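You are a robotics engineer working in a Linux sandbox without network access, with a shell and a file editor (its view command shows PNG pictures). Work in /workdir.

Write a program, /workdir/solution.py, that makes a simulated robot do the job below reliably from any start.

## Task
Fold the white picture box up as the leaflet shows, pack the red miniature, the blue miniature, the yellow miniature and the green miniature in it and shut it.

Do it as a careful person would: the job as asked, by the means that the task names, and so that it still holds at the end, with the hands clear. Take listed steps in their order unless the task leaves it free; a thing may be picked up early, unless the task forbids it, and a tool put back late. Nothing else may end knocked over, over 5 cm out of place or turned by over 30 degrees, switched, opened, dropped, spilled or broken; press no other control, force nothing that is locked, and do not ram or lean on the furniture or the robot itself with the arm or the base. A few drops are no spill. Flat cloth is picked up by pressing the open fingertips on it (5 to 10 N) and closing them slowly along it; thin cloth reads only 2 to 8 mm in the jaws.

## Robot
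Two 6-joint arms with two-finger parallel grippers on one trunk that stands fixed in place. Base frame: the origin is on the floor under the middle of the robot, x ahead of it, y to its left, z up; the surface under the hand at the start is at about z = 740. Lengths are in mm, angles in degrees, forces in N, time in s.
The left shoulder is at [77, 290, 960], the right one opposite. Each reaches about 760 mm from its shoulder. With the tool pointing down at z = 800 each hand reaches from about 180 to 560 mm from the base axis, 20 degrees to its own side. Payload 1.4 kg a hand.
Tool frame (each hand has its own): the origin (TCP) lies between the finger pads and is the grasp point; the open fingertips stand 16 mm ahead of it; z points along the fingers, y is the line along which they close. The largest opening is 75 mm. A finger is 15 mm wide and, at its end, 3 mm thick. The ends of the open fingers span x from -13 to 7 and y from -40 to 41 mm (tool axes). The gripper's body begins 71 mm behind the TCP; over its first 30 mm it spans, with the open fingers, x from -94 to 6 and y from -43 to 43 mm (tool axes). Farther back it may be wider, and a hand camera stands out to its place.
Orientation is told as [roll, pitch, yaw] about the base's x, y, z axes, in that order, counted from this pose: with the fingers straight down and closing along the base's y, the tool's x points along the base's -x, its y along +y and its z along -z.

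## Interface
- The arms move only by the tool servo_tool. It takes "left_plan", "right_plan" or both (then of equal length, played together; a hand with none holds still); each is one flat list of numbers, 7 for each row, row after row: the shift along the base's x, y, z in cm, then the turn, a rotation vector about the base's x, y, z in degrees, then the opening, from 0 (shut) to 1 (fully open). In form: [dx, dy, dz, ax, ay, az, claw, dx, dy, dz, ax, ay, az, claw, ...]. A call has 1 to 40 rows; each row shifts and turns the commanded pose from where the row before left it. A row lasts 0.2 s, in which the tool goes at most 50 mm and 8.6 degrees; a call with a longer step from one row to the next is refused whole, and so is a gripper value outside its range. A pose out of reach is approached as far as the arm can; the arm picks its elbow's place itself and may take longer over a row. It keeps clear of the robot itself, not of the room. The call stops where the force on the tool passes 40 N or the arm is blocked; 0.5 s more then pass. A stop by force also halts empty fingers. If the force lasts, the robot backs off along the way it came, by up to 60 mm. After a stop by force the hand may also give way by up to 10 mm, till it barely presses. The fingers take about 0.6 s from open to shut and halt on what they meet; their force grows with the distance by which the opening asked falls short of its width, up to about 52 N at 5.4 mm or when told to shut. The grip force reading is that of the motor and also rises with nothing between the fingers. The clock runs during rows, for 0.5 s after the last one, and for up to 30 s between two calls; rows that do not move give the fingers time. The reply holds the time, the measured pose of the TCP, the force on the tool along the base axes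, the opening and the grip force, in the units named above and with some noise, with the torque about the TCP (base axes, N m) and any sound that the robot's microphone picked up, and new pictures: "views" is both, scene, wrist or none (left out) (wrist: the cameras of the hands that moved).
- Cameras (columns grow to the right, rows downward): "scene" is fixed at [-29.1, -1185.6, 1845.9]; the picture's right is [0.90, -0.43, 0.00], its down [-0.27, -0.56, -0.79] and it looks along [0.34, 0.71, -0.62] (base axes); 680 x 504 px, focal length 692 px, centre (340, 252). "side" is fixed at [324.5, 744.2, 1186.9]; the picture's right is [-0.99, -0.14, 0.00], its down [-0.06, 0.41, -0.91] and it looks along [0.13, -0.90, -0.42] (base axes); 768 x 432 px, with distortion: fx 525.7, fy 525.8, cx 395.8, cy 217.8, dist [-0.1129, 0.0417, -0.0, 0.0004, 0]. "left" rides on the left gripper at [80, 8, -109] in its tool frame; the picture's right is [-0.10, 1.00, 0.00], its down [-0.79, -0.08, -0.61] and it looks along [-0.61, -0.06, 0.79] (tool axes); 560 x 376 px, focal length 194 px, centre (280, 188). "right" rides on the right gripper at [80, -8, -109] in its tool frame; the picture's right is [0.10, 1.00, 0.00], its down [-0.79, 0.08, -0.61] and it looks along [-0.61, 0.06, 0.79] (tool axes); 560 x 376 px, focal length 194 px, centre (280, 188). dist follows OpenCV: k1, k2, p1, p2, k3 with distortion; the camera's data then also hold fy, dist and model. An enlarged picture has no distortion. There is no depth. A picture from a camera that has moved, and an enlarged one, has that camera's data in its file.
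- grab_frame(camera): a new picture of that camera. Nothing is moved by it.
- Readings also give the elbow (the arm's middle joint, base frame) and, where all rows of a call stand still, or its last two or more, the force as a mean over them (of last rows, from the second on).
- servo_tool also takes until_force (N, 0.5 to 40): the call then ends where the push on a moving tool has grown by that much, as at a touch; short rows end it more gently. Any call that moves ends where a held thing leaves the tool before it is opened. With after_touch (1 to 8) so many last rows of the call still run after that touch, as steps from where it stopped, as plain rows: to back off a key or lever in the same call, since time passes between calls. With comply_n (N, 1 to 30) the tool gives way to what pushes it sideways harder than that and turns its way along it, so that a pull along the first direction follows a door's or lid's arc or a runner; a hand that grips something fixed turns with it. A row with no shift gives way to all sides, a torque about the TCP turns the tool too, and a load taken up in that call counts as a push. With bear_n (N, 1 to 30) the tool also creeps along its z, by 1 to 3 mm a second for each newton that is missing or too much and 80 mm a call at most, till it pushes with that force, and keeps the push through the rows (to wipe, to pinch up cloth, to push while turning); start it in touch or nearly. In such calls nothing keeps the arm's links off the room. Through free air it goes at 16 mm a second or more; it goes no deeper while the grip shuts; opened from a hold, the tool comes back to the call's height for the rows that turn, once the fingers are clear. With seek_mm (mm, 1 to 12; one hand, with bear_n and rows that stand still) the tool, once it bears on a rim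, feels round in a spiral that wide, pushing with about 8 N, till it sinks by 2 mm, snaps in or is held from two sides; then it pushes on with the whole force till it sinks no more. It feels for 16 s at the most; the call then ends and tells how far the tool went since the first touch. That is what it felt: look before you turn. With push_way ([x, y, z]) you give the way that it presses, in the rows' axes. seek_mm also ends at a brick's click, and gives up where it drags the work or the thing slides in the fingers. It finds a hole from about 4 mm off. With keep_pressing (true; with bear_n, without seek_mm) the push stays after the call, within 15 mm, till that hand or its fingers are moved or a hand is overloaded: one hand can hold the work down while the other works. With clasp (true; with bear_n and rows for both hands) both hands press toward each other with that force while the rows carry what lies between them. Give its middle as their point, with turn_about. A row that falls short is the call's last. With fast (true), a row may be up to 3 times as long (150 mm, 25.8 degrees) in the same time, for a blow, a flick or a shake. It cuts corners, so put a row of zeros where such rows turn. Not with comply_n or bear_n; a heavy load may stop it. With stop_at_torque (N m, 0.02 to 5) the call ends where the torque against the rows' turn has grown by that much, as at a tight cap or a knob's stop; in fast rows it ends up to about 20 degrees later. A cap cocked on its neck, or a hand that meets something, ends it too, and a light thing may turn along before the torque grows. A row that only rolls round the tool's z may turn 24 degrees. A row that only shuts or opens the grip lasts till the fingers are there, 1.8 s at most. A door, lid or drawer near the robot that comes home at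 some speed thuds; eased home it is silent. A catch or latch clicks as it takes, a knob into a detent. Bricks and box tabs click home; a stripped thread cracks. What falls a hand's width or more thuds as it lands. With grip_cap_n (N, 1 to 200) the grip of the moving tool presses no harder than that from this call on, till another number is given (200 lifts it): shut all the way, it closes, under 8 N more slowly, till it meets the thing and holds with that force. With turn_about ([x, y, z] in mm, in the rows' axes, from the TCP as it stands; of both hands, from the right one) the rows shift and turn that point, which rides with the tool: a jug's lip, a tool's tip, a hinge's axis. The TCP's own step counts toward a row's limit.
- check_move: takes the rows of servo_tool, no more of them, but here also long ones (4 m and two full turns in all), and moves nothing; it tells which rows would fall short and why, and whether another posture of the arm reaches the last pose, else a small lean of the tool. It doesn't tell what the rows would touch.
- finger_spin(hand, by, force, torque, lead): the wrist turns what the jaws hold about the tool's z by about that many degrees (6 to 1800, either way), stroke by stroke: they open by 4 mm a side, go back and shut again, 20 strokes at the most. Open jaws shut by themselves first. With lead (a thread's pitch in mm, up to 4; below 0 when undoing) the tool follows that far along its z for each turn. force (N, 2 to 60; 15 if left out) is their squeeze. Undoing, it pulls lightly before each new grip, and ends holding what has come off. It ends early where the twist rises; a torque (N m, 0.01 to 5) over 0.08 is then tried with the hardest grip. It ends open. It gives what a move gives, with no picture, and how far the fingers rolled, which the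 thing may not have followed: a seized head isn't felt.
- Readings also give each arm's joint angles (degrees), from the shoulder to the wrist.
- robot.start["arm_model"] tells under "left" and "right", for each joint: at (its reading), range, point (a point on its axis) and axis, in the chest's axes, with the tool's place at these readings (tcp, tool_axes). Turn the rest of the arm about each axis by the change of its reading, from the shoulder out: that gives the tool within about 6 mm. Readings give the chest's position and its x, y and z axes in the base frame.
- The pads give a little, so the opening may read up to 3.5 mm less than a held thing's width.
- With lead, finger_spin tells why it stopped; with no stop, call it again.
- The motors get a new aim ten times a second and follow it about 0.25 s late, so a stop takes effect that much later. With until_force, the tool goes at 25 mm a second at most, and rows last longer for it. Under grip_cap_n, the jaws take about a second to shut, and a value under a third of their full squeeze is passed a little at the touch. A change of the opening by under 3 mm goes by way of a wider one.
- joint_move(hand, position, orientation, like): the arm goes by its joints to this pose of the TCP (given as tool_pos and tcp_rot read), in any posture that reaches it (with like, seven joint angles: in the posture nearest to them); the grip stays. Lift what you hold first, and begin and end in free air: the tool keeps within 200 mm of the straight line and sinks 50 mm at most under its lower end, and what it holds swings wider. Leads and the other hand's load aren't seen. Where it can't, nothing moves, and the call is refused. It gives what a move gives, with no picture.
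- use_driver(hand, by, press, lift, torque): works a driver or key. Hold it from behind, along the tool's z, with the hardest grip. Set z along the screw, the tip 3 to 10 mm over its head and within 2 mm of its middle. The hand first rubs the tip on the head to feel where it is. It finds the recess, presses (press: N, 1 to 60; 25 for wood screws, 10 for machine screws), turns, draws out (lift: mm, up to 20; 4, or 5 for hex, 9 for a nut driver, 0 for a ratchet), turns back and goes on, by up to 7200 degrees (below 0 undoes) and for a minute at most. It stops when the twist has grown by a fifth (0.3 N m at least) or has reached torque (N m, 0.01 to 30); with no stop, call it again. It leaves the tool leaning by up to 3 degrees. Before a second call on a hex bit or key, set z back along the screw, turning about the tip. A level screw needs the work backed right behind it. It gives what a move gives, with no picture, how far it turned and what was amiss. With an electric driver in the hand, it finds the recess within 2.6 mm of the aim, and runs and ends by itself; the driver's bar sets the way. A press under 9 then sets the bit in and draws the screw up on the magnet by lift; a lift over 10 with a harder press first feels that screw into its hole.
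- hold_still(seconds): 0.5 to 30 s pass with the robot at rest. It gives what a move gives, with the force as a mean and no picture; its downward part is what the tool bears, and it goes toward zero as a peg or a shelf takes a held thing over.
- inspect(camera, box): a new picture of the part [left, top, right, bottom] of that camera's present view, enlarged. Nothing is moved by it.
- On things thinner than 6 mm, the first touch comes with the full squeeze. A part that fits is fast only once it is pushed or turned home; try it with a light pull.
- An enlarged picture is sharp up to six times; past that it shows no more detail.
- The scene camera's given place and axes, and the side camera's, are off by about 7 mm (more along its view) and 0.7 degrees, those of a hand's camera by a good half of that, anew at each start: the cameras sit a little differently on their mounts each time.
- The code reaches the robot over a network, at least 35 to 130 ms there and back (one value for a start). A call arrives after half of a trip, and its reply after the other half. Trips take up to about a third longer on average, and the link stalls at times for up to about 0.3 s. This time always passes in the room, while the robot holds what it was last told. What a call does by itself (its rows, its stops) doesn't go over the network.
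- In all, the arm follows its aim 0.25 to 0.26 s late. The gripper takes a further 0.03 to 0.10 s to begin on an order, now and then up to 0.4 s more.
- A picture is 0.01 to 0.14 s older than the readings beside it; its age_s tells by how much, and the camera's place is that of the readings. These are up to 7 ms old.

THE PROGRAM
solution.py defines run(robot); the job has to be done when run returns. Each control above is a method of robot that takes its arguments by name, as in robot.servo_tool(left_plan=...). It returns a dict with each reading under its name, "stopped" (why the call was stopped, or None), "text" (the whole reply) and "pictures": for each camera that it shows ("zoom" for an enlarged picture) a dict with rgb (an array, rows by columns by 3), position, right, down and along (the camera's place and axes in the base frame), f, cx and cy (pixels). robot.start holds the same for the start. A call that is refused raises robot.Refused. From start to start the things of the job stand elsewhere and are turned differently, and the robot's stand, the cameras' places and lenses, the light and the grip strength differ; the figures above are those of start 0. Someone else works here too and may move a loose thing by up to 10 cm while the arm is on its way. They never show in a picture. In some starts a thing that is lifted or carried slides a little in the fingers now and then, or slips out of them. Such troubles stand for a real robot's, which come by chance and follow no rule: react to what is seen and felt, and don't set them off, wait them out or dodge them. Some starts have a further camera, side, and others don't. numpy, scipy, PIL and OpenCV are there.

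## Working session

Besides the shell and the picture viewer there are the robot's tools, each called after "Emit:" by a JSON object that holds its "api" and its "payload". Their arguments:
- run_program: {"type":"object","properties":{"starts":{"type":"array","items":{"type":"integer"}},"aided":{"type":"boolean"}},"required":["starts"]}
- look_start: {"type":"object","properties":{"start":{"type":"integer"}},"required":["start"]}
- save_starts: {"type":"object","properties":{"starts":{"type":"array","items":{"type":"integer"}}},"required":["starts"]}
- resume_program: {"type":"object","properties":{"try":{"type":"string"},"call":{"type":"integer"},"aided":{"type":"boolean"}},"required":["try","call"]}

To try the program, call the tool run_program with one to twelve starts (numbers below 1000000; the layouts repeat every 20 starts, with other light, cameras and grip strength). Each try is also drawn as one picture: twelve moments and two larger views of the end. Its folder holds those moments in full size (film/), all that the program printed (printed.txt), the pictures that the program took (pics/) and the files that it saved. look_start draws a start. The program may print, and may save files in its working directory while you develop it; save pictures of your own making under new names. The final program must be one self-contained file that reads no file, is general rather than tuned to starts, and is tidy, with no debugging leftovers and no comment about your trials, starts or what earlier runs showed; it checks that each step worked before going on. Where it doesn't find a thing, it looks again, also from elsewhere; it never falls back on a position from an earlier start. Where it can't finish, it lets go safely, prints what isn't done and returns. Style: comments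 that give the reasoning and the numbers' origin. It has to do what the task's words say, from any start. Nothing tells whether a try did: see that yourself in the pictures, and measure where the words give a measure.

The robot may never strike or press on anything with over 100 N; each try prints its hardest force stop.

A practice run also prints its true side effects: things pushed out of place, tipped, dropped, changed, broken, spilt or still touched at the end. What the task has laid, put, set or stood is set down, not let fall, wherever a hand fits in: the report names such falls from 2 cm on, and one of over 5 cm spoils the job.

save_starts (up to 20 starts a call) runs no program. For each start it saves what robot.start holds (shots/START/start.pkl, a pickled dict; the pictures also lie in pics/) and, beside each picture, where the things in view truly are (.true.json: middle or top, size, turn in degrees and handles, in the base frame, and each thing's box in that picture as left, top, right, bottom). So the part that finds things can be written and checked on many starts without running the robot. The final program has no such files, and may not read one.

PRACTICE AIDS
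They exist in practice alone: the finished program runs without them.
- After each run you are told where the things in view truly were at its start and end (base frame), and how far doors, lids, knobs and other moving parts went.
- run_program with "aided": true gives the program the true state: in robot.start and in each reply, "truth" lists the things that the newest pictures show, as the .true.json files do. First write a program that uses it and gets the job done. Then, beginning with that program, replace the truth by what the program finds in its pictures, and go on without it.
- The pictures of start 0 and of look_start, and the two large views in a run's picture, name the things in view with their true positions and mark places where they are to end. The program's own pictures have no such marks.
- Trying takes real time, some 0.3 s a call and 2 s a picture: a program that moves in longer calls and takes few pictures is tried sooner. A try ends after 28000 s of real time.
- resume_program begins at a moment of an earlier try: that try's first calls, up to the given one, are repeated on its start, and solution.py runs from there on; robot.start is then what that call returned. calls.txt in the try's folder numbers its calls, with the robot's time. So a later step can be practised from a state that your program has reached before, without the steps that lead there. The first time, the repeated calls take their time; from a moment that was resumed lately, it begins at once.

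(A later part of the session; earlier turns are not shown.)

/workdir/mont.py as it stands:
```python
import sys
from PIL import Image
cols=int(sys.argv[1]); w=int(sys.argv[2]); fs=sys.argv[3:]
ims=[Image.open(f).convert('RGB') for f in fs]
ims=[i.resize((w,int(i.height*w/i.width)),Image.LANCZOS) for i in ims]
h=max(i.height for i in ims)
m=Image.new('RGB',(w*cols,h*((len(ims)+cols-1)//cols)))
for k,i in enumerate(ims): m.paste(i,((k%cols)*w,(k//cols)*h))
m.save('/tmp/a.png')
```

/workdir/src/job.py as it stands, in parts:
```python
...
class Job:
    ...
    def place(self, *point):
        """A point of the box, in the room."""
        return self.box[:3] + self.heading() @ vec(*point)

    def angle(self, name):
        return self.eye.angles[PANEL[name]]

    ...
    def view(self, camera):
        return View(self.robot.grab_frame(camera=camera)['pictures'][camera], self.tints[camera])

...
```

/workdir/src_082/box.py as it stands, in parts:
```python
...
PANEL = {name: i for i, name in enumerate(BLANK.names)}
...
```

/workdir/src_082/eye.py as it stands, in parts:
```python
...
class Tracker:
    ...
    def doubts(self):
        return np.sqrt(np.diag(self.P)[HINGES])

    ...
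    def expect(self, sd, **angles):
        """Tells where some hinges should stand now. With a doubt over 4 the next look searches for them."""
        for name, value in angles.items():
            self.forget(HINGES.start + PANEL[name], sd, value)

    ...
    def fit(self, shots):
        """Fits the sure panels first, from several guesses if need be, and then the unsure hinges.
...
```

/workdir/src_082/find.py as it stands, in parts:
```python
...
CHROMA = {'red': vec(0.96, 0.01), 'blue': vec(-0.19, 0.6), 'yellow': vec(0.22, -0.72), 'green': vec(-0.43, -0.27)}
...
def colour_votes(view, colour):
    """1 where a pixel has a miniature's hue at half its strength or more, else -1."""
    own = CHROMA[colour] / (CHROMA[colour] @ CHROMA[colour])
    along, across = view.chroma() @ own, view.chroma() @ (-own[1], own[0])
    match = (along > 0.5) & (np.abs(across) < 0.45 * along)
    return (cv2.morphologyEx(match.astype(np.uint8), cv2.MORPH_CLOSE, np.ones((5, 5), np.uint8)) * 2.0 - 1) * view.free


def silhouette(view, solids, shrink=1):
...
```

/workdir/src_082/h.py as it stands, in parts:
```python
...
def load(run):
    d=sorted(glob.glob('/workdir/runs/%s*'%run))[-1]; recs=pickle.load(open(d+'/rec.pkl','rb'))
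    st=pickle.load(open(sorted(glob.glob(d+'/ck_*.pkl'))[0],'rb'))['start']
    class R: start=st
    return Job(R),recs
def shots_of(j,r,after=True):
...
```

View /workdir/runs/087_start164/film.png

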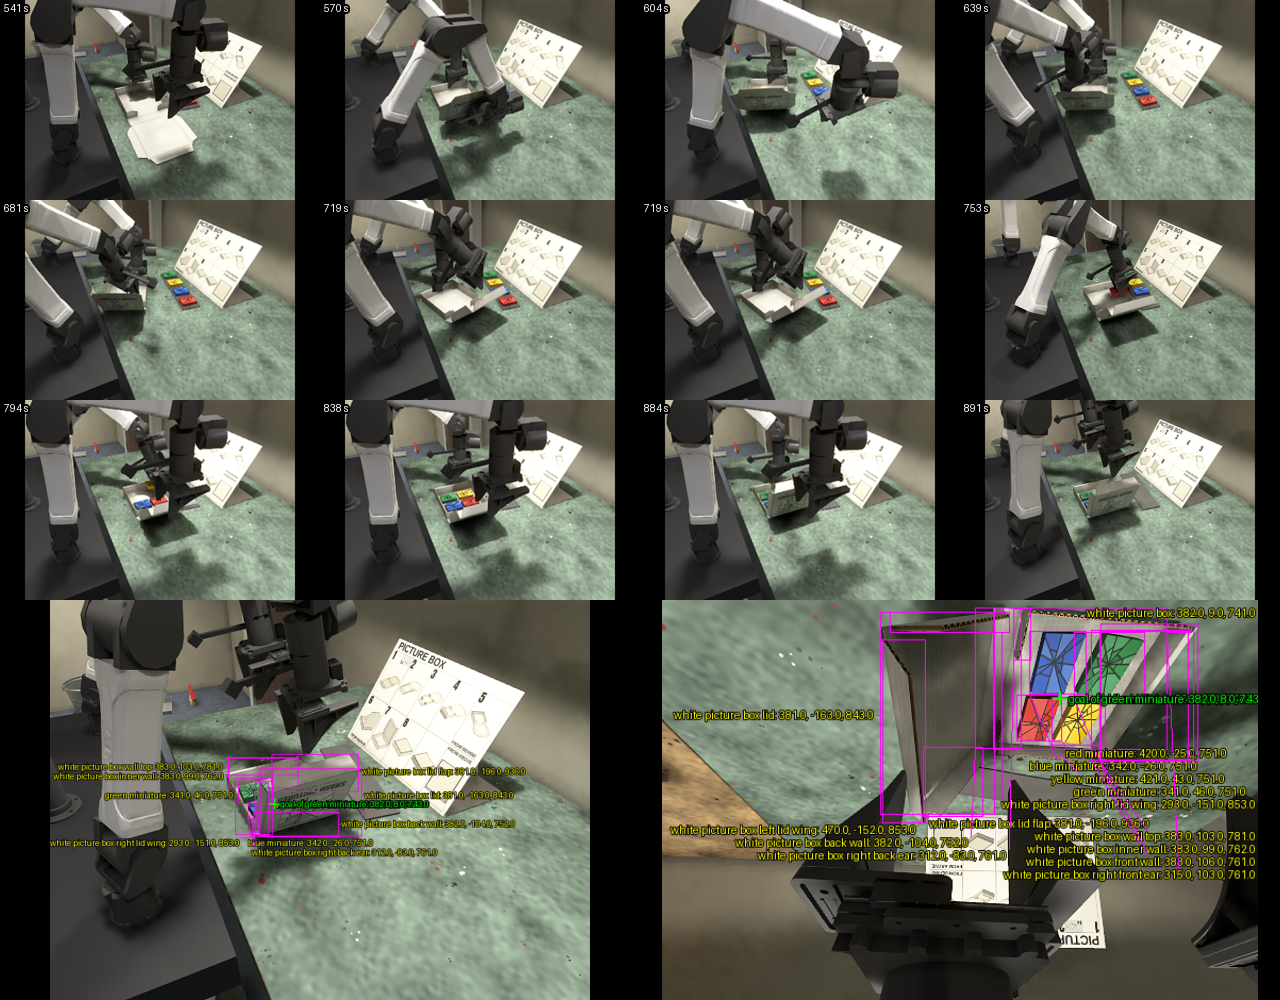

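```bash
cd /workdir && cat src/eye.py && sed -n 110,220p src/box.py
```

```text
# ---------------------------------------------------------------------------------------------------------------------
# Tracking the box and the arms' errors
# ---------------------------------------------------------------------------------------------------------------------

# The end of an open finger as its own camera sees it (tool axes); the third point is the corner that it works with.
FINGER_OUTLINE = vec((-18, 37.5, 0), (-6, 37.5, 15), (6, 37.5, 14), (6, 40, 13), (6, 42, -2))
GOOD, POOR = 0.72, 0.5                     # the share of the model's lines that a sure fit and a lost one find
LOCAL = vec(0.12, 0.2, 0.25, 0.25, 0.25, 0.2)     # the part of each joint's error that holds only near one posture
HINGES = slice(4, 4 + len(PANEL))          # where the hinge angles lie in the tracker's state


def hand_parts(opening):
    """Convex solids (tool axes) that cover each finger's end and root and the gripper's body."""
    parts = []
    y = opening / 2
    for side in (1, -1):
        parts.append(vec((6, y, 16), (-6, y, 16), (6, y + 3, 16), (-6, y + 3, 16), (6, y + 9, -15), (-30, y + 9, -15),
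                         (6, y, -15), (-30, y, -15)) * vec(1, side, 1))
        parts.append(vec((6, y + 9, -15), (-30, y + 9, -15), (6, y, -15), (-30, y, -15), (6, y + 30, -60),
                         (-95, y + 30, -62), (6, y, -62), (-95, y, -62)) * vec(1, side, 1))
    wide = max(45, y + 32)
    parts.append(np.array([(x, y, z) for x in (8, -95) for y in (wide, -wide) for z in (-58, -100)], float))
    return parts


def tube(a, b, radius):
    return np.array([end + radius * d for end in (a, b) for d in np.vstack([np.eye(3), -np.eye(3)]) * 1.3])


def dark_shift(views, outline):
    """The shift in pixels that best lays an outline on something dark that stays put in all these views."""
    spots, outs = [], []
    for a, b in zip(outline, outline[1:]):
        n = int(np.linalg.norm(b - a)) + 1
        spots += [a + (b - a) * (i + 0.5) / n for i in range(n)]
        outs += [vec((b - a)[1], (a - b)[0]) / np.linalg.norm(b - a)] * n
    shifts = np.stack(np.meshgrid(*[np.arange(-12, 12.1, 0.2)] * 2), -1).reshape(-1, 2)
    score = 0
    for view in views:
        outside, inside = (view.sample(view.smooth[..., 1], shifts[:, None] + spots + way * np.array(outs))
                           for way in (1, -1))
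        score += np.sqrt(np.maximum(outside - inside, 0)).sum(1)
    return shifts[np.argmax(score)]


class Tracker:
    """A Kalman filter over the box and the hands' true places, fed with the card's lines in the hands' pictures.

    The state x holds the box's x, y, z and yaw, its hinge angles, and for each arm 30 numbers: for each joint an
    offset, a sine and a cosine part and a local part of its reading's error, then the camera's shift and turn on
    its mount. The first doubts are those that the robot's description gives. A shot is (view, arm, joint readings).
    """

    def __init__(self, rig):
        hand = [1.2, 1.2, 1.2, 2.5, 2.5, 2.5] + [0.3] * 12 + [*LOCAL] + [4.0] * 3 + [0.4] * 3
        self.P = np.diag(vec(18, 18, 3, 7, *[0.2] * len(PANEL), *hand, *hand) ** 2)
        self.x = np.zeros(len(self.P))
        self.box, self.angles = self.x[:4], self.x[HINGES]
        self.first, self.seen_at, self.mount = {}, {}, {}
        for k, arm in enumerate((rig.left, rig.right)):
            self.first[arm] = HINGES.stop + len(hand) * k
            self.seen_at[arm] = arm.q
            p, R = arm.reading()
            view = View(rig.reply['pictures'][arm.name])
            self.mount[arm] = R.T @ (view.eye - p), R.T @ view.R
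            arm.error = lambda q, arm=arm: self.basis(arm, q) @ self.x[self.first[arm]:self.first[arm] + 24]

    def frames(self):
        return BLANK.frames(self.box, self.angles)

    def doubts(self):
        return np.sqrt(np.diag(self.P)[HINGES])

    def forget(self, index, sd, value):
        self.P[index, :] = self.P[:, index] = 0
        self.P[index, index] = sd ** 2
        self.x[index] = value

    def expect(self, sd, **angles):
        """Tells where some hinges should stand now. With a doubt over 4 the next look searches for them."""
        for name, value in angles.items():
            self.forget(HINGES.start + PANEL[name], sd, value)

    def relocate(self, x, y, yaw):
        for index, sd, value in ((0, 18, x), (1, 18, y), (3, 7, yaw)):
            self.forget(index, sd, value)

    def loosen(self, mm, degrees):
        """Allows for the box having slid, and for its creases having crept."""
        self.P[[0, 1, 3], [0, 1, 3]] += vec(mm, mm, degrees) ** 2
        hinges = HINGES.start + np.flatnonzero(self.doubts() < 2)
        self.P[hinges, hinges] += 0.7 ** 2

    def kinship(self, arm, q):
        """How much of the local error carries over from the posture of the arm's last picture."""
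        return np.exp(-np.linalg.norm(q - self.seen_at[arm]) / 40)

    def basis(self, arm, q):
        a = np.radians(2 * q)
        return np.hstack([np.eye(6), np.diag(np.sin(a)), np.diag(np.cos(a)), np.eye(6) * self.kinship(arm, q)])

    def camera_in_tool(self, arm):
        off = self.x[self.first[arm] + 24:self.first[arm] + 30]
        return self.mount[arm][0] + off[:3], turn(off[3:]) @ self.mount[arm][1]

    def aim(self, view, arm, q):
        """Puts a view's camera where it truly is, and returns how its shift and turn depend on the state."""
        p, R, axes, points = arm.chain.frames(arm.true(q))
        eye, Rc = self.camera_in_tool(arm)
        view.eye, view.R = p + R @ eye, R @ Rc
        moves = np.zeros((6, len(self.x)))
        k = self.first[arm]
        moves[:, k:k + 24] = np.vstack([np.radians(np.cross(axes, view.eye - points).T), axes.T]) @ self.basis(arm, q)
        moves[:3, k + 24:k + 27] = moves[3:, k + 27:k + 30] = R
        return moves

    def cover(self, view, arm):
        """Masks the own fingers and the other arm."""
        for other in self.first:
            p, R, _, joints = other.chain.frames(other.true(other.joints()))
            parts = [part @ R.T + p for part in hand_parts(other.opening())]
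            if other is not arm:
                parts += [tube(p + R @ vec(-45, 0, -100), joints[4], 35), tube(joints[4], joints[3], 35),
                          tube(joints[3], joints[2], 35), tube(p + R @ vec(0, 0, -120), p + R @ vec(90, 0, -115), 20)]
            for part in parts:
                part = part[(part - view.eye) @ view.R[:, 2] > 5]
                if len(part) > 2:
                    uv = np.clip(view.project(part), -5000, 5000).astype(np.int32)
                    cv2.fillConvexPoly(view.free, cv2.convexHull(uv), 0)
        view.free = cv2.erode(view.free, np.ones((9, 9), np.uint8))

    def take(self, arm, view):
        """Makes a shot of a new picture; the arm's local error fades as far as it has moved since its last."""
        q = arm.joints()
        local = np.arange(18, 24) + self.first[arm]
        keep = 0.9 * self.kinship(arm, q)
        self.x[local] *= keep
        self.P[local, :] *= keep
        self.P[:, local] *= keep
        self.P[local, local] += (1 - keep ** 2) * LOCAL ** 2
        self.seen_at[arm] = q
        self.aim(view, arm, q)
        self.cover(view, arm)
        return view, arm, q

    def equations(self, shot, R, t, sigma, panels):
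        """For each sample of a shot: how the state moves it across its line, its miss and its weight."""
        view = shot[0]
        camera = self.aim(*shot)
        keep, points, slope, miss, trust, size = view.edges(R, t, sigma, panels)
        J = -np.c_[slope, np.radians(np.cross(points - view.eye, slope))] @ camera
        J[:, :3] = slope
        J[:, 3] = np.radians(np.cross(points - t[0], slope)[:, 2])
        axes, pivots = np.einsum('kij,kj->ki', R, BLANK.axis), np.einsum('kij,kj->ki', R, BLANK.pivot) + t
        lever = np.cross(points[:, None] - pivots, slope[:, None])
        J[:, HINGES] = np.radians((lever * axes).sum(2)) * BLANK.moves[BLANK.owner[keep]]
        return J, miss, trust * size

    def anneal(self, shots, before, prior, widest, panels=None):
        """Gauss-Newton steps with an ever narrower search for edges. Returns the state's new covariance."""
        for sigma in [s for s in (14, 10, 7, 5, 3.5, 2.5, 1.7, 1.2, 0.8) if s <= widest for _ in range(2)]:
            R, t = self.frames()
            J, miss, trust = (np.concatenate(v) for v in zip(*[self.equations(s, R, t, sigma, panels) for s in shots]))
            weighted = J.T * trust / (1.5 * sigma) ** 2
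            H = weighted @ J + prior
            self.x += np.linalg.solve(H, weighted @ miss - prior @ (self.x - before))
        for shot in shots:
            self.aim(*shot)
        return np.linalg.inv(H)

    def support(self, shots, angles, panels=None):
        """A score to which found lines add and missing ones take away, and the share found (0.44 if none show)."""
        R, t = BLANK.frames(self.box, angles)
        trust, size = np.hstack([view.edges(R, t, 1.7, panels)[4:] for view, _, _ in shots])
        return ((trust - 0.35) * size).sum(), ((trust > 0.4).sum() + 8) / (len(trust) + 18)

    def scan(self, shots, unsure, widely):
        """Tries out the angles of the unsure hinges, from the base outward, in steps of 2.5 mm at the panel's end.

        The search spans three times the doubt. Done widely it spans all, but a far angle needs strong support.
        """
        beam = [(0.0, self.angles.copy())]
        for i, doubt in zip(np.flatnonzero(unsure), self.doubts()[unsure]):
            later = unsure & BLANK.moves[:, i] & (np.arange(len(unsure)) > i)
            panels = BLANK.moves[:, i] & ~BLANK.moves[:, later].any(1)
            out = np.cross(UP, BLANK.axis[i])[:2]
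            reach = np.abs((BLANK.spot[panels[BLANK.owner]] - BLANK.pivot[i, :2]) @ out).max()
            span = 120 if widely and doubt > 9 else 3 * doubt
            offs = np.arange(-span, span, np.degrees(2.5 / max(reach, 20)))
            tries = []
            for score, angles in beam:
                for off in offs[np.abs(angles[i] + offs - 45) < 80]:      # no crease rests outside -35 to 125
                    bent = angles.copy()
                    bent[i] += off
                    support = self.support(shots, bent, panels)[0]
                    if abs(off) <= 3 * doubt or support > 10:
                        tries.append((score + support - min((off / doubt) ** 2, 6), bent))
            beam = sorted(tries, key=lambda entry: -entry[0])[:8 if later.any() else 1] or beam
        self.angles[:] = beam[0][1]

    def fit(self, shots):
        """Fits the sure panels first, from several guesses if need be, and then the unsure hinges.

        Returns the support, the share of lines found, the state and its covariance.
        """
        before, prior = self.x.copy(), np.linalg.inv(self.P)
        unsure = self.doubts() > 4
        loose = BLANK.moves[:, unsure].any(1)
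        strays = before + np.random.default_rng(0).normal(size=(6, len(before))) @ np.linalg.cholesky(self.P).T
        fits = []
        for guess, widest in [(before, 7), (before, 14), *((x, 7) for x in strays)]:
            self.x[:] = guess
            P = self.anneal(shots, before, prior, widest, ~loose)
            score, share = self.support(shots, self.angles, ~loose)
            fits.append((score - (self.x - before) @ prior @ (self.x - before) / 2, share, self.x.copy(), P))
            _, share, x, P = max(fits, key=lambda fit: fit[0])
            if len(fits) > 1 and share > GOOD:
                break
        self.x[:] = x
        hinges = np.flatnonzero(unsure)
        for widely in (False, True)[:int(unsure.any()) + int(self.doubts().max() > 9)]:
            self.x[:] = x
            self.scan(shots, unsure, widely)
            centre = np.where(np.isin(np.arange(len(x)), HINGES.start + hinges), self.x, before)
            P = self.anneal(shots, centre, prior, 2.5)
            if min(self.support(shots, self.angles, BLANK.moves[:, i])[1] for i in hinges) > POOR + 0.1:
                break
        return *self.support(shots, self.angles), self.x.copy(), P

    def see_fingers(self, arm, views):
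        """Ties the camera to the fingertips by where it sees them (to 0.3 pixels), for it is they that touch."""
        view = copy.copy(views[0])
        k = self.first[arm] + 24
        for side in (1, -1):
            outline = FINGER_OUTLINE * vec(1, side, 1)
            view.eye, view.R = self.camera_in_tool(arm)
            apex, guess = outline[2], view.project(outline[2])
            miss = dark_shift(views, view.project(outline)[::side])
            slope = np.array([view.project(apex + d) - guess for d in np.eye(3)]).T
            J = np.zeros((2, len(self.x)))
            J[:, k:k + 6] = -np.c_[slope, np.radians(np.cross(apex - view.eye, slope))]
            gain = self.P @ J.T @ np.linalg.inv(J @ self.P @ J.T + 0.3 ** 2 * np.eye(2))
            self.x += gain @ miss
            self.P -= gain @ J @ self.P
            R[i] = R[k] @ turn(self.axis[i] * angles[i])
            t[i] = t[k] + (R[k] - R[i]) @ self.pivot[i]
        return R, t

    def corners(self, R, t):
        return [np.c_[o, np.full(len(o), CARD / 2)] @ R[i].T + t[i] for i, o in enumerate(self.outline)]

    def rim(self, R, t, eye):
        """The sample points on the face of the card that an eye sees, and their directions.

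        Also how broadly the cut face shows beside each, and whether it makes a line at all: a crease does only once
        it is bent by some 30 degrees.
        """
        inside = np.einsum('kji,kj->ki', R, eye - t)[:, 2] > CARD / 2
        o, cut = self.owner, np.arange(len(self.owner)) < self.cut
        points = np.einsum('nij,nj->ni', R[o], np.c_[self.spot, np.full(len(o), CARD / 2)]) + t[o]
        along = np.einsum('nij,nj->ni', R[o], self.along)
        band = np.where(cut, (np.cross(along, R[o, :, 2]) * (eye - points)).sum(1), 0)
        face = np.where(inside[o], 1, -1)[:, None]
        points[cut] += (R[o, :, 2] * face)[cut] * CARD / 2
        a, b = R[o[~cut], :, 2], R[self.hinge, :, 2]
        bend = (a * b).sum(1)
        valley = inside[o[~cut]] & inside[self.hinge]
        points[~cut] += (a + b) * np.where(valley, 1 / np.maximum(1 + bend, 0.5), -0.8)[:, None] * CARD / 2
        return points, along * face, band, np.r_[cut[cut], bend < 0.85]

    def hidden(self, R, t, eye, points, owner):
        """Which points some other panel hides from an eye."""
        out = np.zeros(len(points), bool)
        for i in range(len(self.names)):
            a, b = R[i].T @ (eye - t[i]), (points - t[i]) @ R[i]
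            s = (CARD / 2 - a[2]) / (b[:, 2] - a[2] + 1e-9)
            some = (s > 0) & (s < 1) & (owner != i) & ~out
            out[some] = self.covers(i, a[:2] + (b[some, :2] - a[:2]) * s[some, None])
        return out


BLANK = Blank()
PANEL = {name: i for i, name in enumerate(BLANK.names)}


class View:
    """A picture with its camera. `free` marks the pixels that the robot itself doesn't cover."""

    def __init__(self, picture, tint=(0, 0)):
        self.rgb, self.tint = picture['rgb'], tint
        self.eye = np.array(picture['position'], float)
        self.R = Rotation.from_matrix(np.c_[picture['right'], picture['down'], picture['along']]).as_matrix()
        self.f, self.centre = picture['f'], vec(picture['cx'] - 0.5, picture['cy'] - 0.5)
        self.smooth = cv2.GaussianBlur(self.rgb.astype(np.float32), (0, 0), 0.7)
        self.free = np.ones(self.rgb.shape[:2], np.uint8)

    def project(self, points):
        c = (np.asarray(points) - self.eye) @ self.R
        return c[..., :2] / np.maximum(c[..., 2:], 1e-3) * self.f + self.centre

    def chroma(self):
        """Log red and log blue over green, less the table's: neither brightness nor colour cast changes that."""
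        level = np.log(self.smooth + 8)
        return level[..., ::2] - level[..., 1:2] - self.tint

    def sample(self, image, uv):
        uv = np.clip(uv, -10, 10000).astype(np.float32)
        return cv2.remap(image, uv[..., 0], uv[..., 1], cv2.INTER_LINEAR, borderMode=cv2.BORDER_REPLICATE)

    def shows(self, uv):
        h, w = self.free.shape
        ok = (uv > 2).all(1) & (uv[:, 0] < w - 3) & (uv[:, 1] < h - 3)
        ok[ok] = self.free[uv[ok, 1].astype(int), uv[ok, 0].astype(int)] > 0
        return ok

    def edges(self, R, t, sigma, panels=None):
        """Searches across each visible line of the model for a step in colour within about sigma pixels.

        Returns the samples' numbers and places, the pixels that each moves across its line per mm, the pixels by
        which the step lies off, how clear it is (0 to 1), and a weight that is low for lines seen end on.
        """
        points, along, band, sharp = BLANK.rim(R, t, self.eye)
        uv = self.project(points)
        cut = np.arange(len(uv)) < BLANK.cut
        keep = np.flatnonzero(self.shows(uv) & sharp & (True if panels is None else panels[BLANK.owner]))
        keep = keep[~BLANK.hidden(R, t, self.eye, points[keep], np.where(cut, BLANK.owner, -1)[keep])]
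        if not len(keep):
            return keep, np.zeros((0, 3)), np.zeros((0, 3)), np.zeros(0), np.zeros(0), np.zeros(0)
        points, uv = points[keep], uv[keep]
        run = self.project(points + along[keep]) - uv
        length = np.linalg.norm(run, axis=1)
        out = np.c_[-run[:, 1], run[:, 0]] / length[:, None]
        reach = int(2.5 * sigma + 3) * 2
        steps = np.arange(-reach - 4, reach + 5) / 2
        line = self.sample(self.smooth, uv[:, None] + out[:, None] * steps[:, None])
        fall = line[:, 2:-6] - line[:, 6:-2]
        level = np.maximum(line[:, :-8], line[:, 8:]).mean(2) + 15
        # Any step counts in general. From the white face, red falls to the green table and blue to a brown cut edge.
        drop = np.sqrt((fall ** 2).mean(2))
        flat = cut[keep] & (points[:, 2] < TABLE + 9)
        wide = band[keep] * CARD * self.f / ((points - self.eye) ** 2).sum(1) > 0.8
        drop[flat] = fall[flat, :, 0]
        drop[wide] = fall[wide, :, 2]
        peak = (drop >= np.roll(drop, 1, 1)) & (drop > np.roll(drop, -1, 1))
        peak[:, [0, -1]] = False
        bend = np.minimum(np.roll(drop, 1, 1) + np.roll(drop, -1, 1) - 2 * drop, -1e-3)
        place = steps[4:-4] - np.clip((np.roll(drop, -1, 1) - np.roll(drop, 1, 1)) / (2 * bend), -.5, .5) / 2
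        # A step of up to 5 % of the brightness is the picture's grain; one of 17 % counts in full.
        strength = np.clip((drop / level - 0.05) / 0.12, 0, 1) * peak
        weight = strength * np.exp(-0.5 * (place / sigma) ** 2)
        total = weight.sum(1)
        miss = (weight * place).sum(1) / (total + 1e-9)
        c = (points - self.eye) @ self.R
        slope = np.c_[out, -(out * c[:, :2]).sum(1) / c[:, 2]] * (self.f / c[:, 2:]) @ self.R.T
        return keep, points, slope, miss, total / (total + 0.3), np.minimum(1, length * 2)
```

```bash
cd /workdir && python3 mont.py 2 760 runs/087_start164/v040.jpg runs/087_start164/v041.jpg runs/087_start164/v043.jpg runs/087_start164/v044.jpg; ls runs/087_start164/v04*; cat /tmp/h.py
```

```text
runs/087_start164/v040.jpg
runs/087_start164/v041.jpg
runs/087_start164/v042.jpg
runs/087_start164/v043.jpg
import pickle,sys,os,numpy as np,runpy
os.makedirs('/tmp/dry',exist_ok=True); os.chdir('/tmp/dry')
src=''.join(open('/workdir/src/%s.py'%n).read() for n in('arm','box','eye','find','job'))
exec(src)
np.set_printoptions(precision=1,suppress=True,linewidth=160)
class Rb:
    def __init__(s,n=4): s.start=pickle.load(open('/workdir/shots/%d/start.pkl'%n,'rb'))
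def job(x=345,y=0,n=4):
    j=Job(Rb(n)); j.box[:]=x,y,740,0; return j
def cq(a): return a.chain.solve(*a.command,a.q)
def cloud(R,t,names=None):
    P=[];N=[]
    for i,n in enumerate(BLANK.names):
        if names and n not in names: continue
        o=BLANK.outline[i]; lo,hi=o.min(0),o.max(0)
        g=np.array([(x,y) for x in np.linspace(lo[0]+.1,hi[0]-.1,int((hi[0]-lo[0])/4)+2) for y in np.linspace(lo[1]+.1,hi[1]-.1,int((hi[1]-lo[1])/4)+2)])
        g=g[BLANK.covers(i,g)]; P.append(np.c_[g,np.full(len(g),1.4)]@R[i].T+t[i]); N+=[n]*len(g)
    return np.vstack(P),np.array(N)
def near(balls,P,N,skip=()):
    d=np.linalg.norm(balls[:,None,:3]-P,axis=2)-balls[:,3:]
    d[list(skip)]=999
    i,k=np.unravel_index(d.argmin(),d.shape); return '%.0f(b%d,%s)'%(d[i,k],i,N[k])
def angs(**k): return np.array([k.get(n.replace('+','P').replace('-','M'),k.get(n.rstrip('+-'),0)) for n in BLANK.names],float)
import glob
def load(run):
    d=sorted(glob.glob('/workdir/runs/%s*'%run))[-1]; recs=pickle.load(open(d+'/rec.pkl','rb'))
    st=pickle.load(open(sorted(glob.glob(d+'/ck_*.pkl'))[0],'rb'))['start']
    class R: start=st
    return Job(R),recs
def shots_of(j,r,after=True):
    e=j.eye; e.x[:],e.P[:]=r['before'][:2]
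    for a,q in zip((j.left,j.right),r['before'][2]): e.seen_at[a]=q
    if after: e.x[:]=r['x']
    out=[]
    for rgb,free,name,q,slip,f,c in r['shots']:
        a=getattr(j,name); a.slip=slip; v=View(dict(rgb=rgb,position=[0,0,0],right=[1,0,0],down=[0,1,0],along=[0,0,1],f=f,cx=c[0]+.5,cy=c[1]+.5)); v.free=free; e.aim(v,a,q); out.append((v,a,q))
    return outTraceback (most recent call last):
  File "/workdir/mont.py", line 4, in <module>
    ims=[Image.open(f).convert('RGB') for f in fs]
         ~~~~~~~~~~^^^
    fp = builtins.open(filename, "rb")
FileNotFoundError: [Errno 2] No such file or directory: 'runs/087_start164/v044.jpg'
```

View /tmp/a.png

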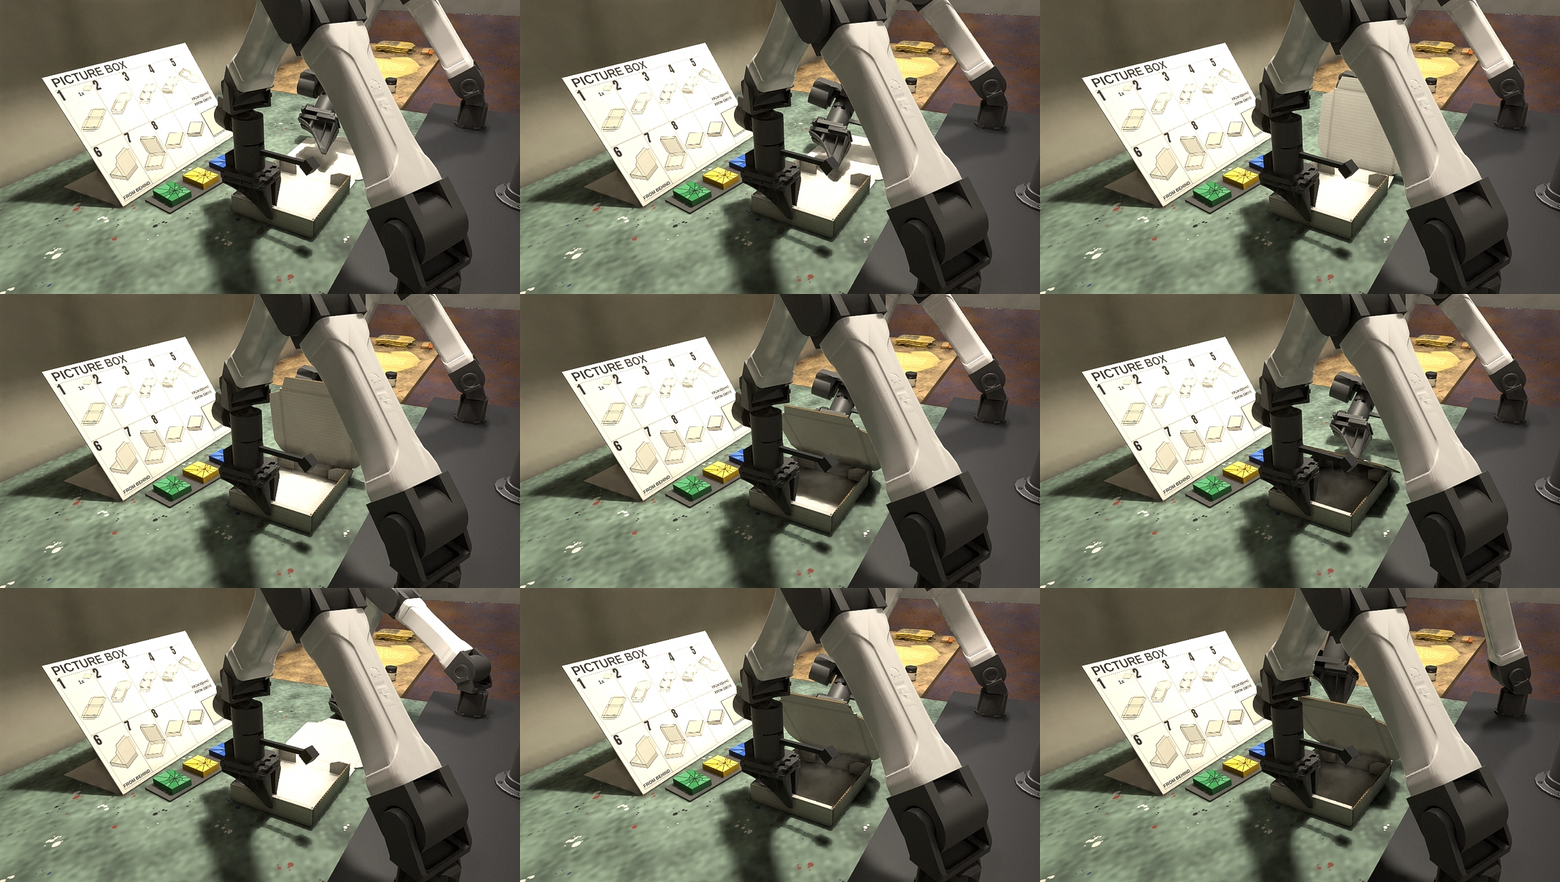

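```bash
cd /workdir && python3 mont.py 3 520 runs/087_start164/v0{39,40,41}.jpg && cat > /tmp/t1.py <<'EOF'
exec(open('/tmp/h.py').read())
j,recs=load('087_start164'); e=j.eye
r=[r for r in recs if r['n']==39][0]
print({k:round(v) for k,v in r['truth'].items()}, r['box'])
sh=shots_of(j,r,False); print('before',e.box,{n:round(j.angle(n)) for n in('back','lid','flap','wing+','wing-')},e.doubts().round(0))
x0,P0=e.x.copy(),e.P.copy()
sc,share,x,P=e.fit(sh); print(sc,share,e.box,{n:round(j.angle(n)) for n in('back','lid','flap','wing+','wing-')})
for sd in (9,8,7):
  for kw in (dict(back=45,lid=35,flap=60),dict(back=38,lid=30)):
    e.x[:]=x0; e.P=P0.copy(); 
    if 'flap' not in kw: e.expect(2,flap=65)
    e.expect(sd,**kw)
    sc,share,x,P=e.fit(sh); print(sd,kw,round(sc),round(share,2),e.box,{n:round(j.angle(n)) for n in('back','lid','flap','wing+','wing-')})
EOF
python3 /tmp/t1.py
```

```text
{'flap': 65, 'lid': 31, 'wing-': 85, 'wing+': 85, 'top': 87, 'inner': 92, 'front': 89, 'back': 34, 'heel-': 92, 'side-': 89, 'ear-': 90} [382.  10. 741.   0.   0.]
before [376.7  -1.8 738.9   0.4] {'back': 45, 'lid': 35, 'flap': 60, 'wing+': 86, 'wing-': 87} [ 2.  1.  1.  2. 10. 10. 10.  1.  2.  1.  1.  1.  2.  1.  1.]
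205.78097516378136 0.8135391923990499 [374.    4.5 738.7   1.8] {'back': 93, 'lid': 83, 'flap': 52, 'wing+': 86, 'wing-': 89}
9 {'back': 45, 'lid': 35, 'flap': 60} 148 0.62 [380.4   3.  739.2   1.6] {'back': 50, 'lid': 18, 'flap': 55, 'wing+': 85, 'wing-': 86}
9 {'back': 38, 'lid': 30} 179 0.66 [380.5   5.2 739.3   1.7] {'back': 42, 'lid': 25, 'flap': 60, 'wing+': 87, 'wing-': 86}
8 {'back': 45, 'lid': 35, 'flap': 60} 158 0.63 [380.7   5.5 739.3   1.6] {'back': 47, 'lid': 22, 'flap': 56, 'wing+': 85, 'wing-': 86}
8 {'back': 38, 'lid': 30} 178 0.65 [380.6   4.7 739.4   1.7] {'back': 43, 'lid': 24, 'flap': 59, 'wing+': 86, 'wing-': 86}
7 {'back': 45, 'lid': 35, 'flap': 60} 158 0.63 [380.7   5.6 739.3   1.6] {'back': 46, 'lid': 22, 'flap': 56, 'wing+': 85, 'wing-': 86}
7 {'back': 38, 'lid': 30} 178 0.66 [380.6   4.9 739.3   1.7] {'back': 43, 'lid': 25, 'flap': 59, 'wing+': 87, 'wing-': 86}
```

View /tmp/a.png

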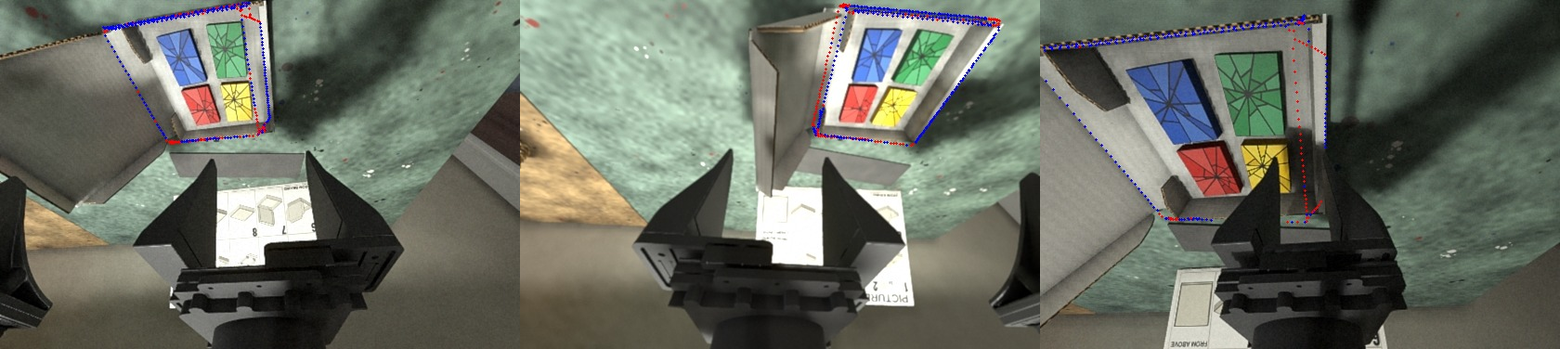

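```bash
cd /workdir && cat src/find.py
```

```text
# ---------------------------------------------------------------------------------------------------------------------
# Finding things by their colour
# ---------------------------------------------------------------------------------------------------------------------

# Each miniature's chroma against the table's (see View.chroma) and its size, as measured in the pictures.
CHROMA = {'red': vec(0.96, 0.01), 'blue': vec(-0.19, 0.6), 'yellow': vec(0.22, -0.72), 'green': vec(-0.43, -0.27)}
MINI = vec(70, 50, 16)
BOARD_TOP = TABLE + 6                      # they lie on a loose drying board, 85 mm wide


def table_tint(view):
    """The bare table's chroma: it is the least red part of what lies in the table's plane."""
    uv = view.project(np.array([(x, y, TABLE) for x in range(240, 680, 12) for y in range(-450, 500, 12)]))
    columns, rows = uv[view.shows(uv)].astype(int).T
    chroma = view.chroma()[rows, columns][view.smooth[rows, columns, 1] > 50]
    return np.median(chroma[chroma[:, 0] < np.percentile(chroma[:, 0], 45)], 0)


def table_edge(views):
    """The x of the table's near edge: beyond it the table's colour outweighs the darker floor."""
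    xs = np.arange(130, 330, 5)
    ground = np.array([(x, y, TABLE) for x in xs for y in range(-450, 450, 5)], float)
    green = np.zeros(len(ground))
    for view in views:
        uv = view.project(ground)
        seen = view.shows(uv)
        columns, rows = uv[seen].astype(int).T
        chroma, level = view.chroma()[rows, columns], view.smooth[rows, columns, 1]
        bare = (chroma < 0.08).all(1) & (level > 55)
        green[seen] += np.where(bare, 1, np.where(level < 130, -1, 0))
    return xs[np.argmin(np.cumsum(green.reshape(len(xs), -1).sum(1)))]


def card_votes(view):
    """1 where a pixel is whiter than the table, -1 where not. Dark pixels may be the robot, so they count little."""
    return np.where(view.smooth[..., 1] < 70, -0.2, np.where(view.chroma() @ (0.9, 0.45) > 0.085, 1, -1)) * view.free


def colour_votes(view, colour):
    """1 where a pixel has a miniature's hue at half its strength or more, else -1."""
    own = CHROMA[colour] / (CHROMA[colour] @ CHROMA[colour])
    along, across = view.chroma() @ own, view.chroma() @ (-own[1], own[0])
    match = (along > 0.5) & (np.abs(across) < 0.45 * along)
    return (cv2.morphologyEx(match.astype(np.uint8), cv2.MORPH_CLOSE, np.ones((5, 5), np.uint8)) * 2.0 - 1) * view.free


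def silhouette(view, solids, shrink=1):
    inside = np.zeros(view.free[::shrink, ::shrink].shape, np.uint8)
    for corners in solids:
        if ((corners - view.eye) @ view.R[:, 2]).min() > 10:
            hull = cv2.convexHull((view.project(corners) * 16 / shrink).astype(np.int32))
            cv2.fillConvexPoly(inside, hull, 1, shift=4)
    return inside > 0


def climb(score, pose, step):
    """Climbs to the nearest peak of a score, halving the step three times."""
    best = score(pose)
    for _ in range(4):
        moves = [way * sign for way in np.diag(step) for sign in (1, -1)]
        while True:
            value, k = max((score(pose + move), k) for k, move in enumerate(moves))
            if value <= best:
                break
            best, pose = value, pose + moves[k]
        step = step / 2
    return best, pose


def find_box(views, angles, around, spread):
    """The x, y and yaw, within a spread, at which the large panels cover most card (by area, not by pixels)."""
    panels = [p for p in BLANK.corners(*BLANK.frames(vec(0, 0, 0, 0), angles)) if np.ptp(p, axis=0).max() > 100]
    cards = [card_votes(view)[::3, ::3] * (np.linalg.norm(view.eye - (*around[:2], TABLE)) / view.f) ** 2
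             for view in views]

    def score(pose):
        heading = turn(0, 0, pose[2])
        solids = [p @ heading.T + (*pose[:2], TABLE) for p in panels]
        return sum(card[silhouette(view, solids, 3)].sum() for view, card in zip(views, cards))
    step = vec(30, 30, 12)
    grid = np.stack(np.meshgrid(*[np.arange(-(s // d), s // d + 1) * d for s, d in zip(spread, step)]), -1)
    likely = sorted(grid.reshape(-1, 3) + around, key=score)[-4:]
    return max((climb(score, pose, step / 2) for pose in likely), key=lambda found: found[0])[1]


def mini_corners(pose):
    corners = np.array([(x, y, z) for x in (-.5, .5) for y in (-.5, .5) for z in (0, 1)]) * MINI
    return corners @ turn(0, 0, pose[3]).T + pose[:3]


def find_mini(view, colour, frames, floor=BOARD_TOP):
    """The x, y, z and yaw of the underside of a miniature that lies at the height `floor`, or None.

    Its block is fitted to each large patch of its colour within reach. What the box or the fingers hide of it
    doesn't count against it.
    """
    votes = colour_votes(view, colour)
    _, _, stats, middles = cv2.connectedComponentsWithStats((votes > 0).astype(np.uint8))

    def outline(pose):
        return silhouette(view, [mini_corners(vec(*pose[:2], floor, pose[2]))])
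    for k in 1 + np.argsort(-stats[1:, cv2.CC_STAT_AREA])[:6]:
        ray = view.R @ vec(*(middles[k] - view.centre) / view.f, 1)
        middle = view.eye + ray * (floor + 12 - view.eye[2]) / min(ray[2], -0.01)
        if not (200 < middle[0] < 780 and abs(middle[1]) < 550):
            continue
        screens = [corners for corners, R in zip(BLANK.corners(*frames), frames[0])
                   if ((view.eye - corners[0]) @ R[:, 2]) * ((middle - corners[0]) @ R[:, 2]) < 0]
        clear = ~silhouette(view, screens) & (view.free > 0)
        vote = np.where(clear, votes, np.maximum(votes, 0))
        size = outline((*middle[:2], 0)).sum()
        if not 0.25 * size < stats[k, cv2.CC_STAT_AREA] < 1.7 * size:
            continue
        best, pose = max((climb(lambda pose: vote[outline(pose)].sum(), vec(*middle[:2], yaw), vec(4, 4, 8))
                          for yaw in (0, -45, 45, 90)), key=lambda found: found[0])
        if best > 0.4 * max((outline(pose) & clear).sum(), 0.65 * size):
            return vec(*pose[:2], floor, (pose[2] + 90) % 180 - 90)
    return None
```

```bash
cd /workdir && cat > /tmp/t2.py <<'EOF'
exec(open('/tmp/h.py').read())
def share(j,view):
    top=[j.place(x,y,42) for x in(-80,80) for y in(-80,80)]
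    ins=silhouette(view,[np.array(top)])&(view.free>0)
    col=np.any([colour_votes(view,c)>0 for c in CHROMA],0)
    return col[ins].sum()/max(ins.sum(),1), ins.sum()
for d in sorted(glob.glob('/workdir/runs/08[01257]*')+glob.glob('/workdir/runs/077*')):
    if not os.path.exists(d+'/rec.pkl'): continue
    j,recs=load(os.path.basename(d)); out=[]
    two=[r for r in recs if len(r['shots'])==2 and r['x'][4+PANEL['flap']]>50]
    for r in two[-4:]:
        sh=shots_of(j,r)
        for v,a,_ in sh: v.tint=r['tints'][a.name]
        out.append('%3.0f:'%(r['truth'].get('lid',-1))+'/'.join('%.3f'%share(j,v)[0] for v,_,_ in sh))
    print(os.path.basename(d),' '.join(out))
EOF
python3 /tmp/t2.py
```

```text
077_start66 
077_start69  16:0.000/0.000  16:0.474/0.512  16:0.525/0.000  95:0.000/0.000
077_start72  15:0.494/0.532  -1:0.563/0.562  15:0.478/0.000  95:0.000/0.000
077_start75  10:0.492/0.528  -1:0.596/0.587  10:0.544/0.000  95:0.000/0.000
077_start76  12:0.509/0.543  -1:0.535/0.594  12:0.538/0.000  95:0.000/0.000
077_start77  17:0.504/0.523  -1:0.582/0.521  17:0.475/0.000  95:0.000/0.000
077_start78  17:0.515/0.504  -1:0.545/0.602  16:0.550/0.000  95:0.000/0.000
077_start79  16:0.000/0.000  16:0.474/0.523  16:0.518/0.000  95:0.000/0.000
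077_start80  14:0.445/0.518  -1:0.573/0.559  14:0.546/0.000  95:0.000/0.000
077_start81  18:0.000/0.000  18:0.471/0.513  18:0.527/0.000  95:0.000/0.000
077_start82  15:0.474/0.567  -1:0.566/0.610  15:0.538/0.000  95:0.000/0.000
077_start83 
080_start100  18:0.501/0.527  -1:0.588/0.580  18:0.530/0.000  95:0.000/0.000
080_start101  14:0.000/0.000  14:0.478/0.510  14:0.555/0.000  95:0.000/0.000
080_start102  18:0.449/0.546  -1:0.575/0.595  18:0.491/0.000  95:0.000/0.000
080_start103  15:0.446/0.532  -1:0.559/0.574  14:0.519/0.000  95:0.000/0.000
080_start104  16:0.499/0.541  -1:0.581/0.576  16:0.530/0.000  95:0.000/0.000
080_start105  15:0.523/0.498  -1:0.581/0.594  15:0.516/0.000  95:0.000/0.000
080_start106  21:0.475/0.541  -1:0.594/0.584  21:0.505/0.000  95:0.000/0.000
080_start107 
080_start108  16:0.000/0.000  16:0.481/0.518  16:0.531/0.000  95:0.000/0.000
080_start109  14:0.000/0.000  14:0.467/0.512  14:0.519/0.000  95:0.000/0.000
080_start110 
080_start111  14:0.473/0.535  -1:0.588/0.582  14:0.525/0.000  95:0.000/0.000
081_start112  16:0.525/0.519  -1:0.557/0.574  16:0.495/0.000  95:0.000/0.000
081_start113  15:0.519/0.497  -1:0.566/0.577  15:0.537/0.000  95:0.000/0.000
081_start114  14:0.000/0.000  14:0.483/0.515  14:0.508/0.000  94:0.000/0.000
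081_start115  16:0.507/0.549  -1:0.580/0.578  16:0.526/0.000  95:0.000/0.000
081_start116  13:0.361/0.377  13:0.360/0.377  13:0.357/0.376  13:0.360/0.375
081_start117  18:0.502/0.520  -1:0.573/0.546  18:0.541/0.000  95:0.000/0.000
081_start118  17:0.503/0.490  -1:0.587/0.594  17:0.538/0.000  95:0.000/0.000
081_start119  15:0.000/0.000  15:0.475/0.509  15:0.514/0.000  94:0.000/0.000
081_start140  15:0.498/0.523  -1:0.573/0.576  14:0.538/0.000  95:0.000/0.000
081_start145  14:0.504/0.496  -1:0.563/0.577  14:0.537/0.000  95:0.000/0.000
081_start149  14:0.000/0.000  14:0.459/0.505  14:0.521/0.000  95:0.000/0.000
081_start150  17:0.499/0.488  -1:0.582/0.601  17:0.513/0.000  95:0.000/0.000
082_start116  13:0.521/0.516  -1:0.588/0.564  13:0.491/0.000  95:0.000/0.000
085_start164  25:0.499/0.474  -1:0.563/0.587  25:0.526/0.000  91:0.000/0.000
087_start164  -1:0.564/0.579  23:0.533/0.000  31:0.446/0.490  30:0.461/0.496
```

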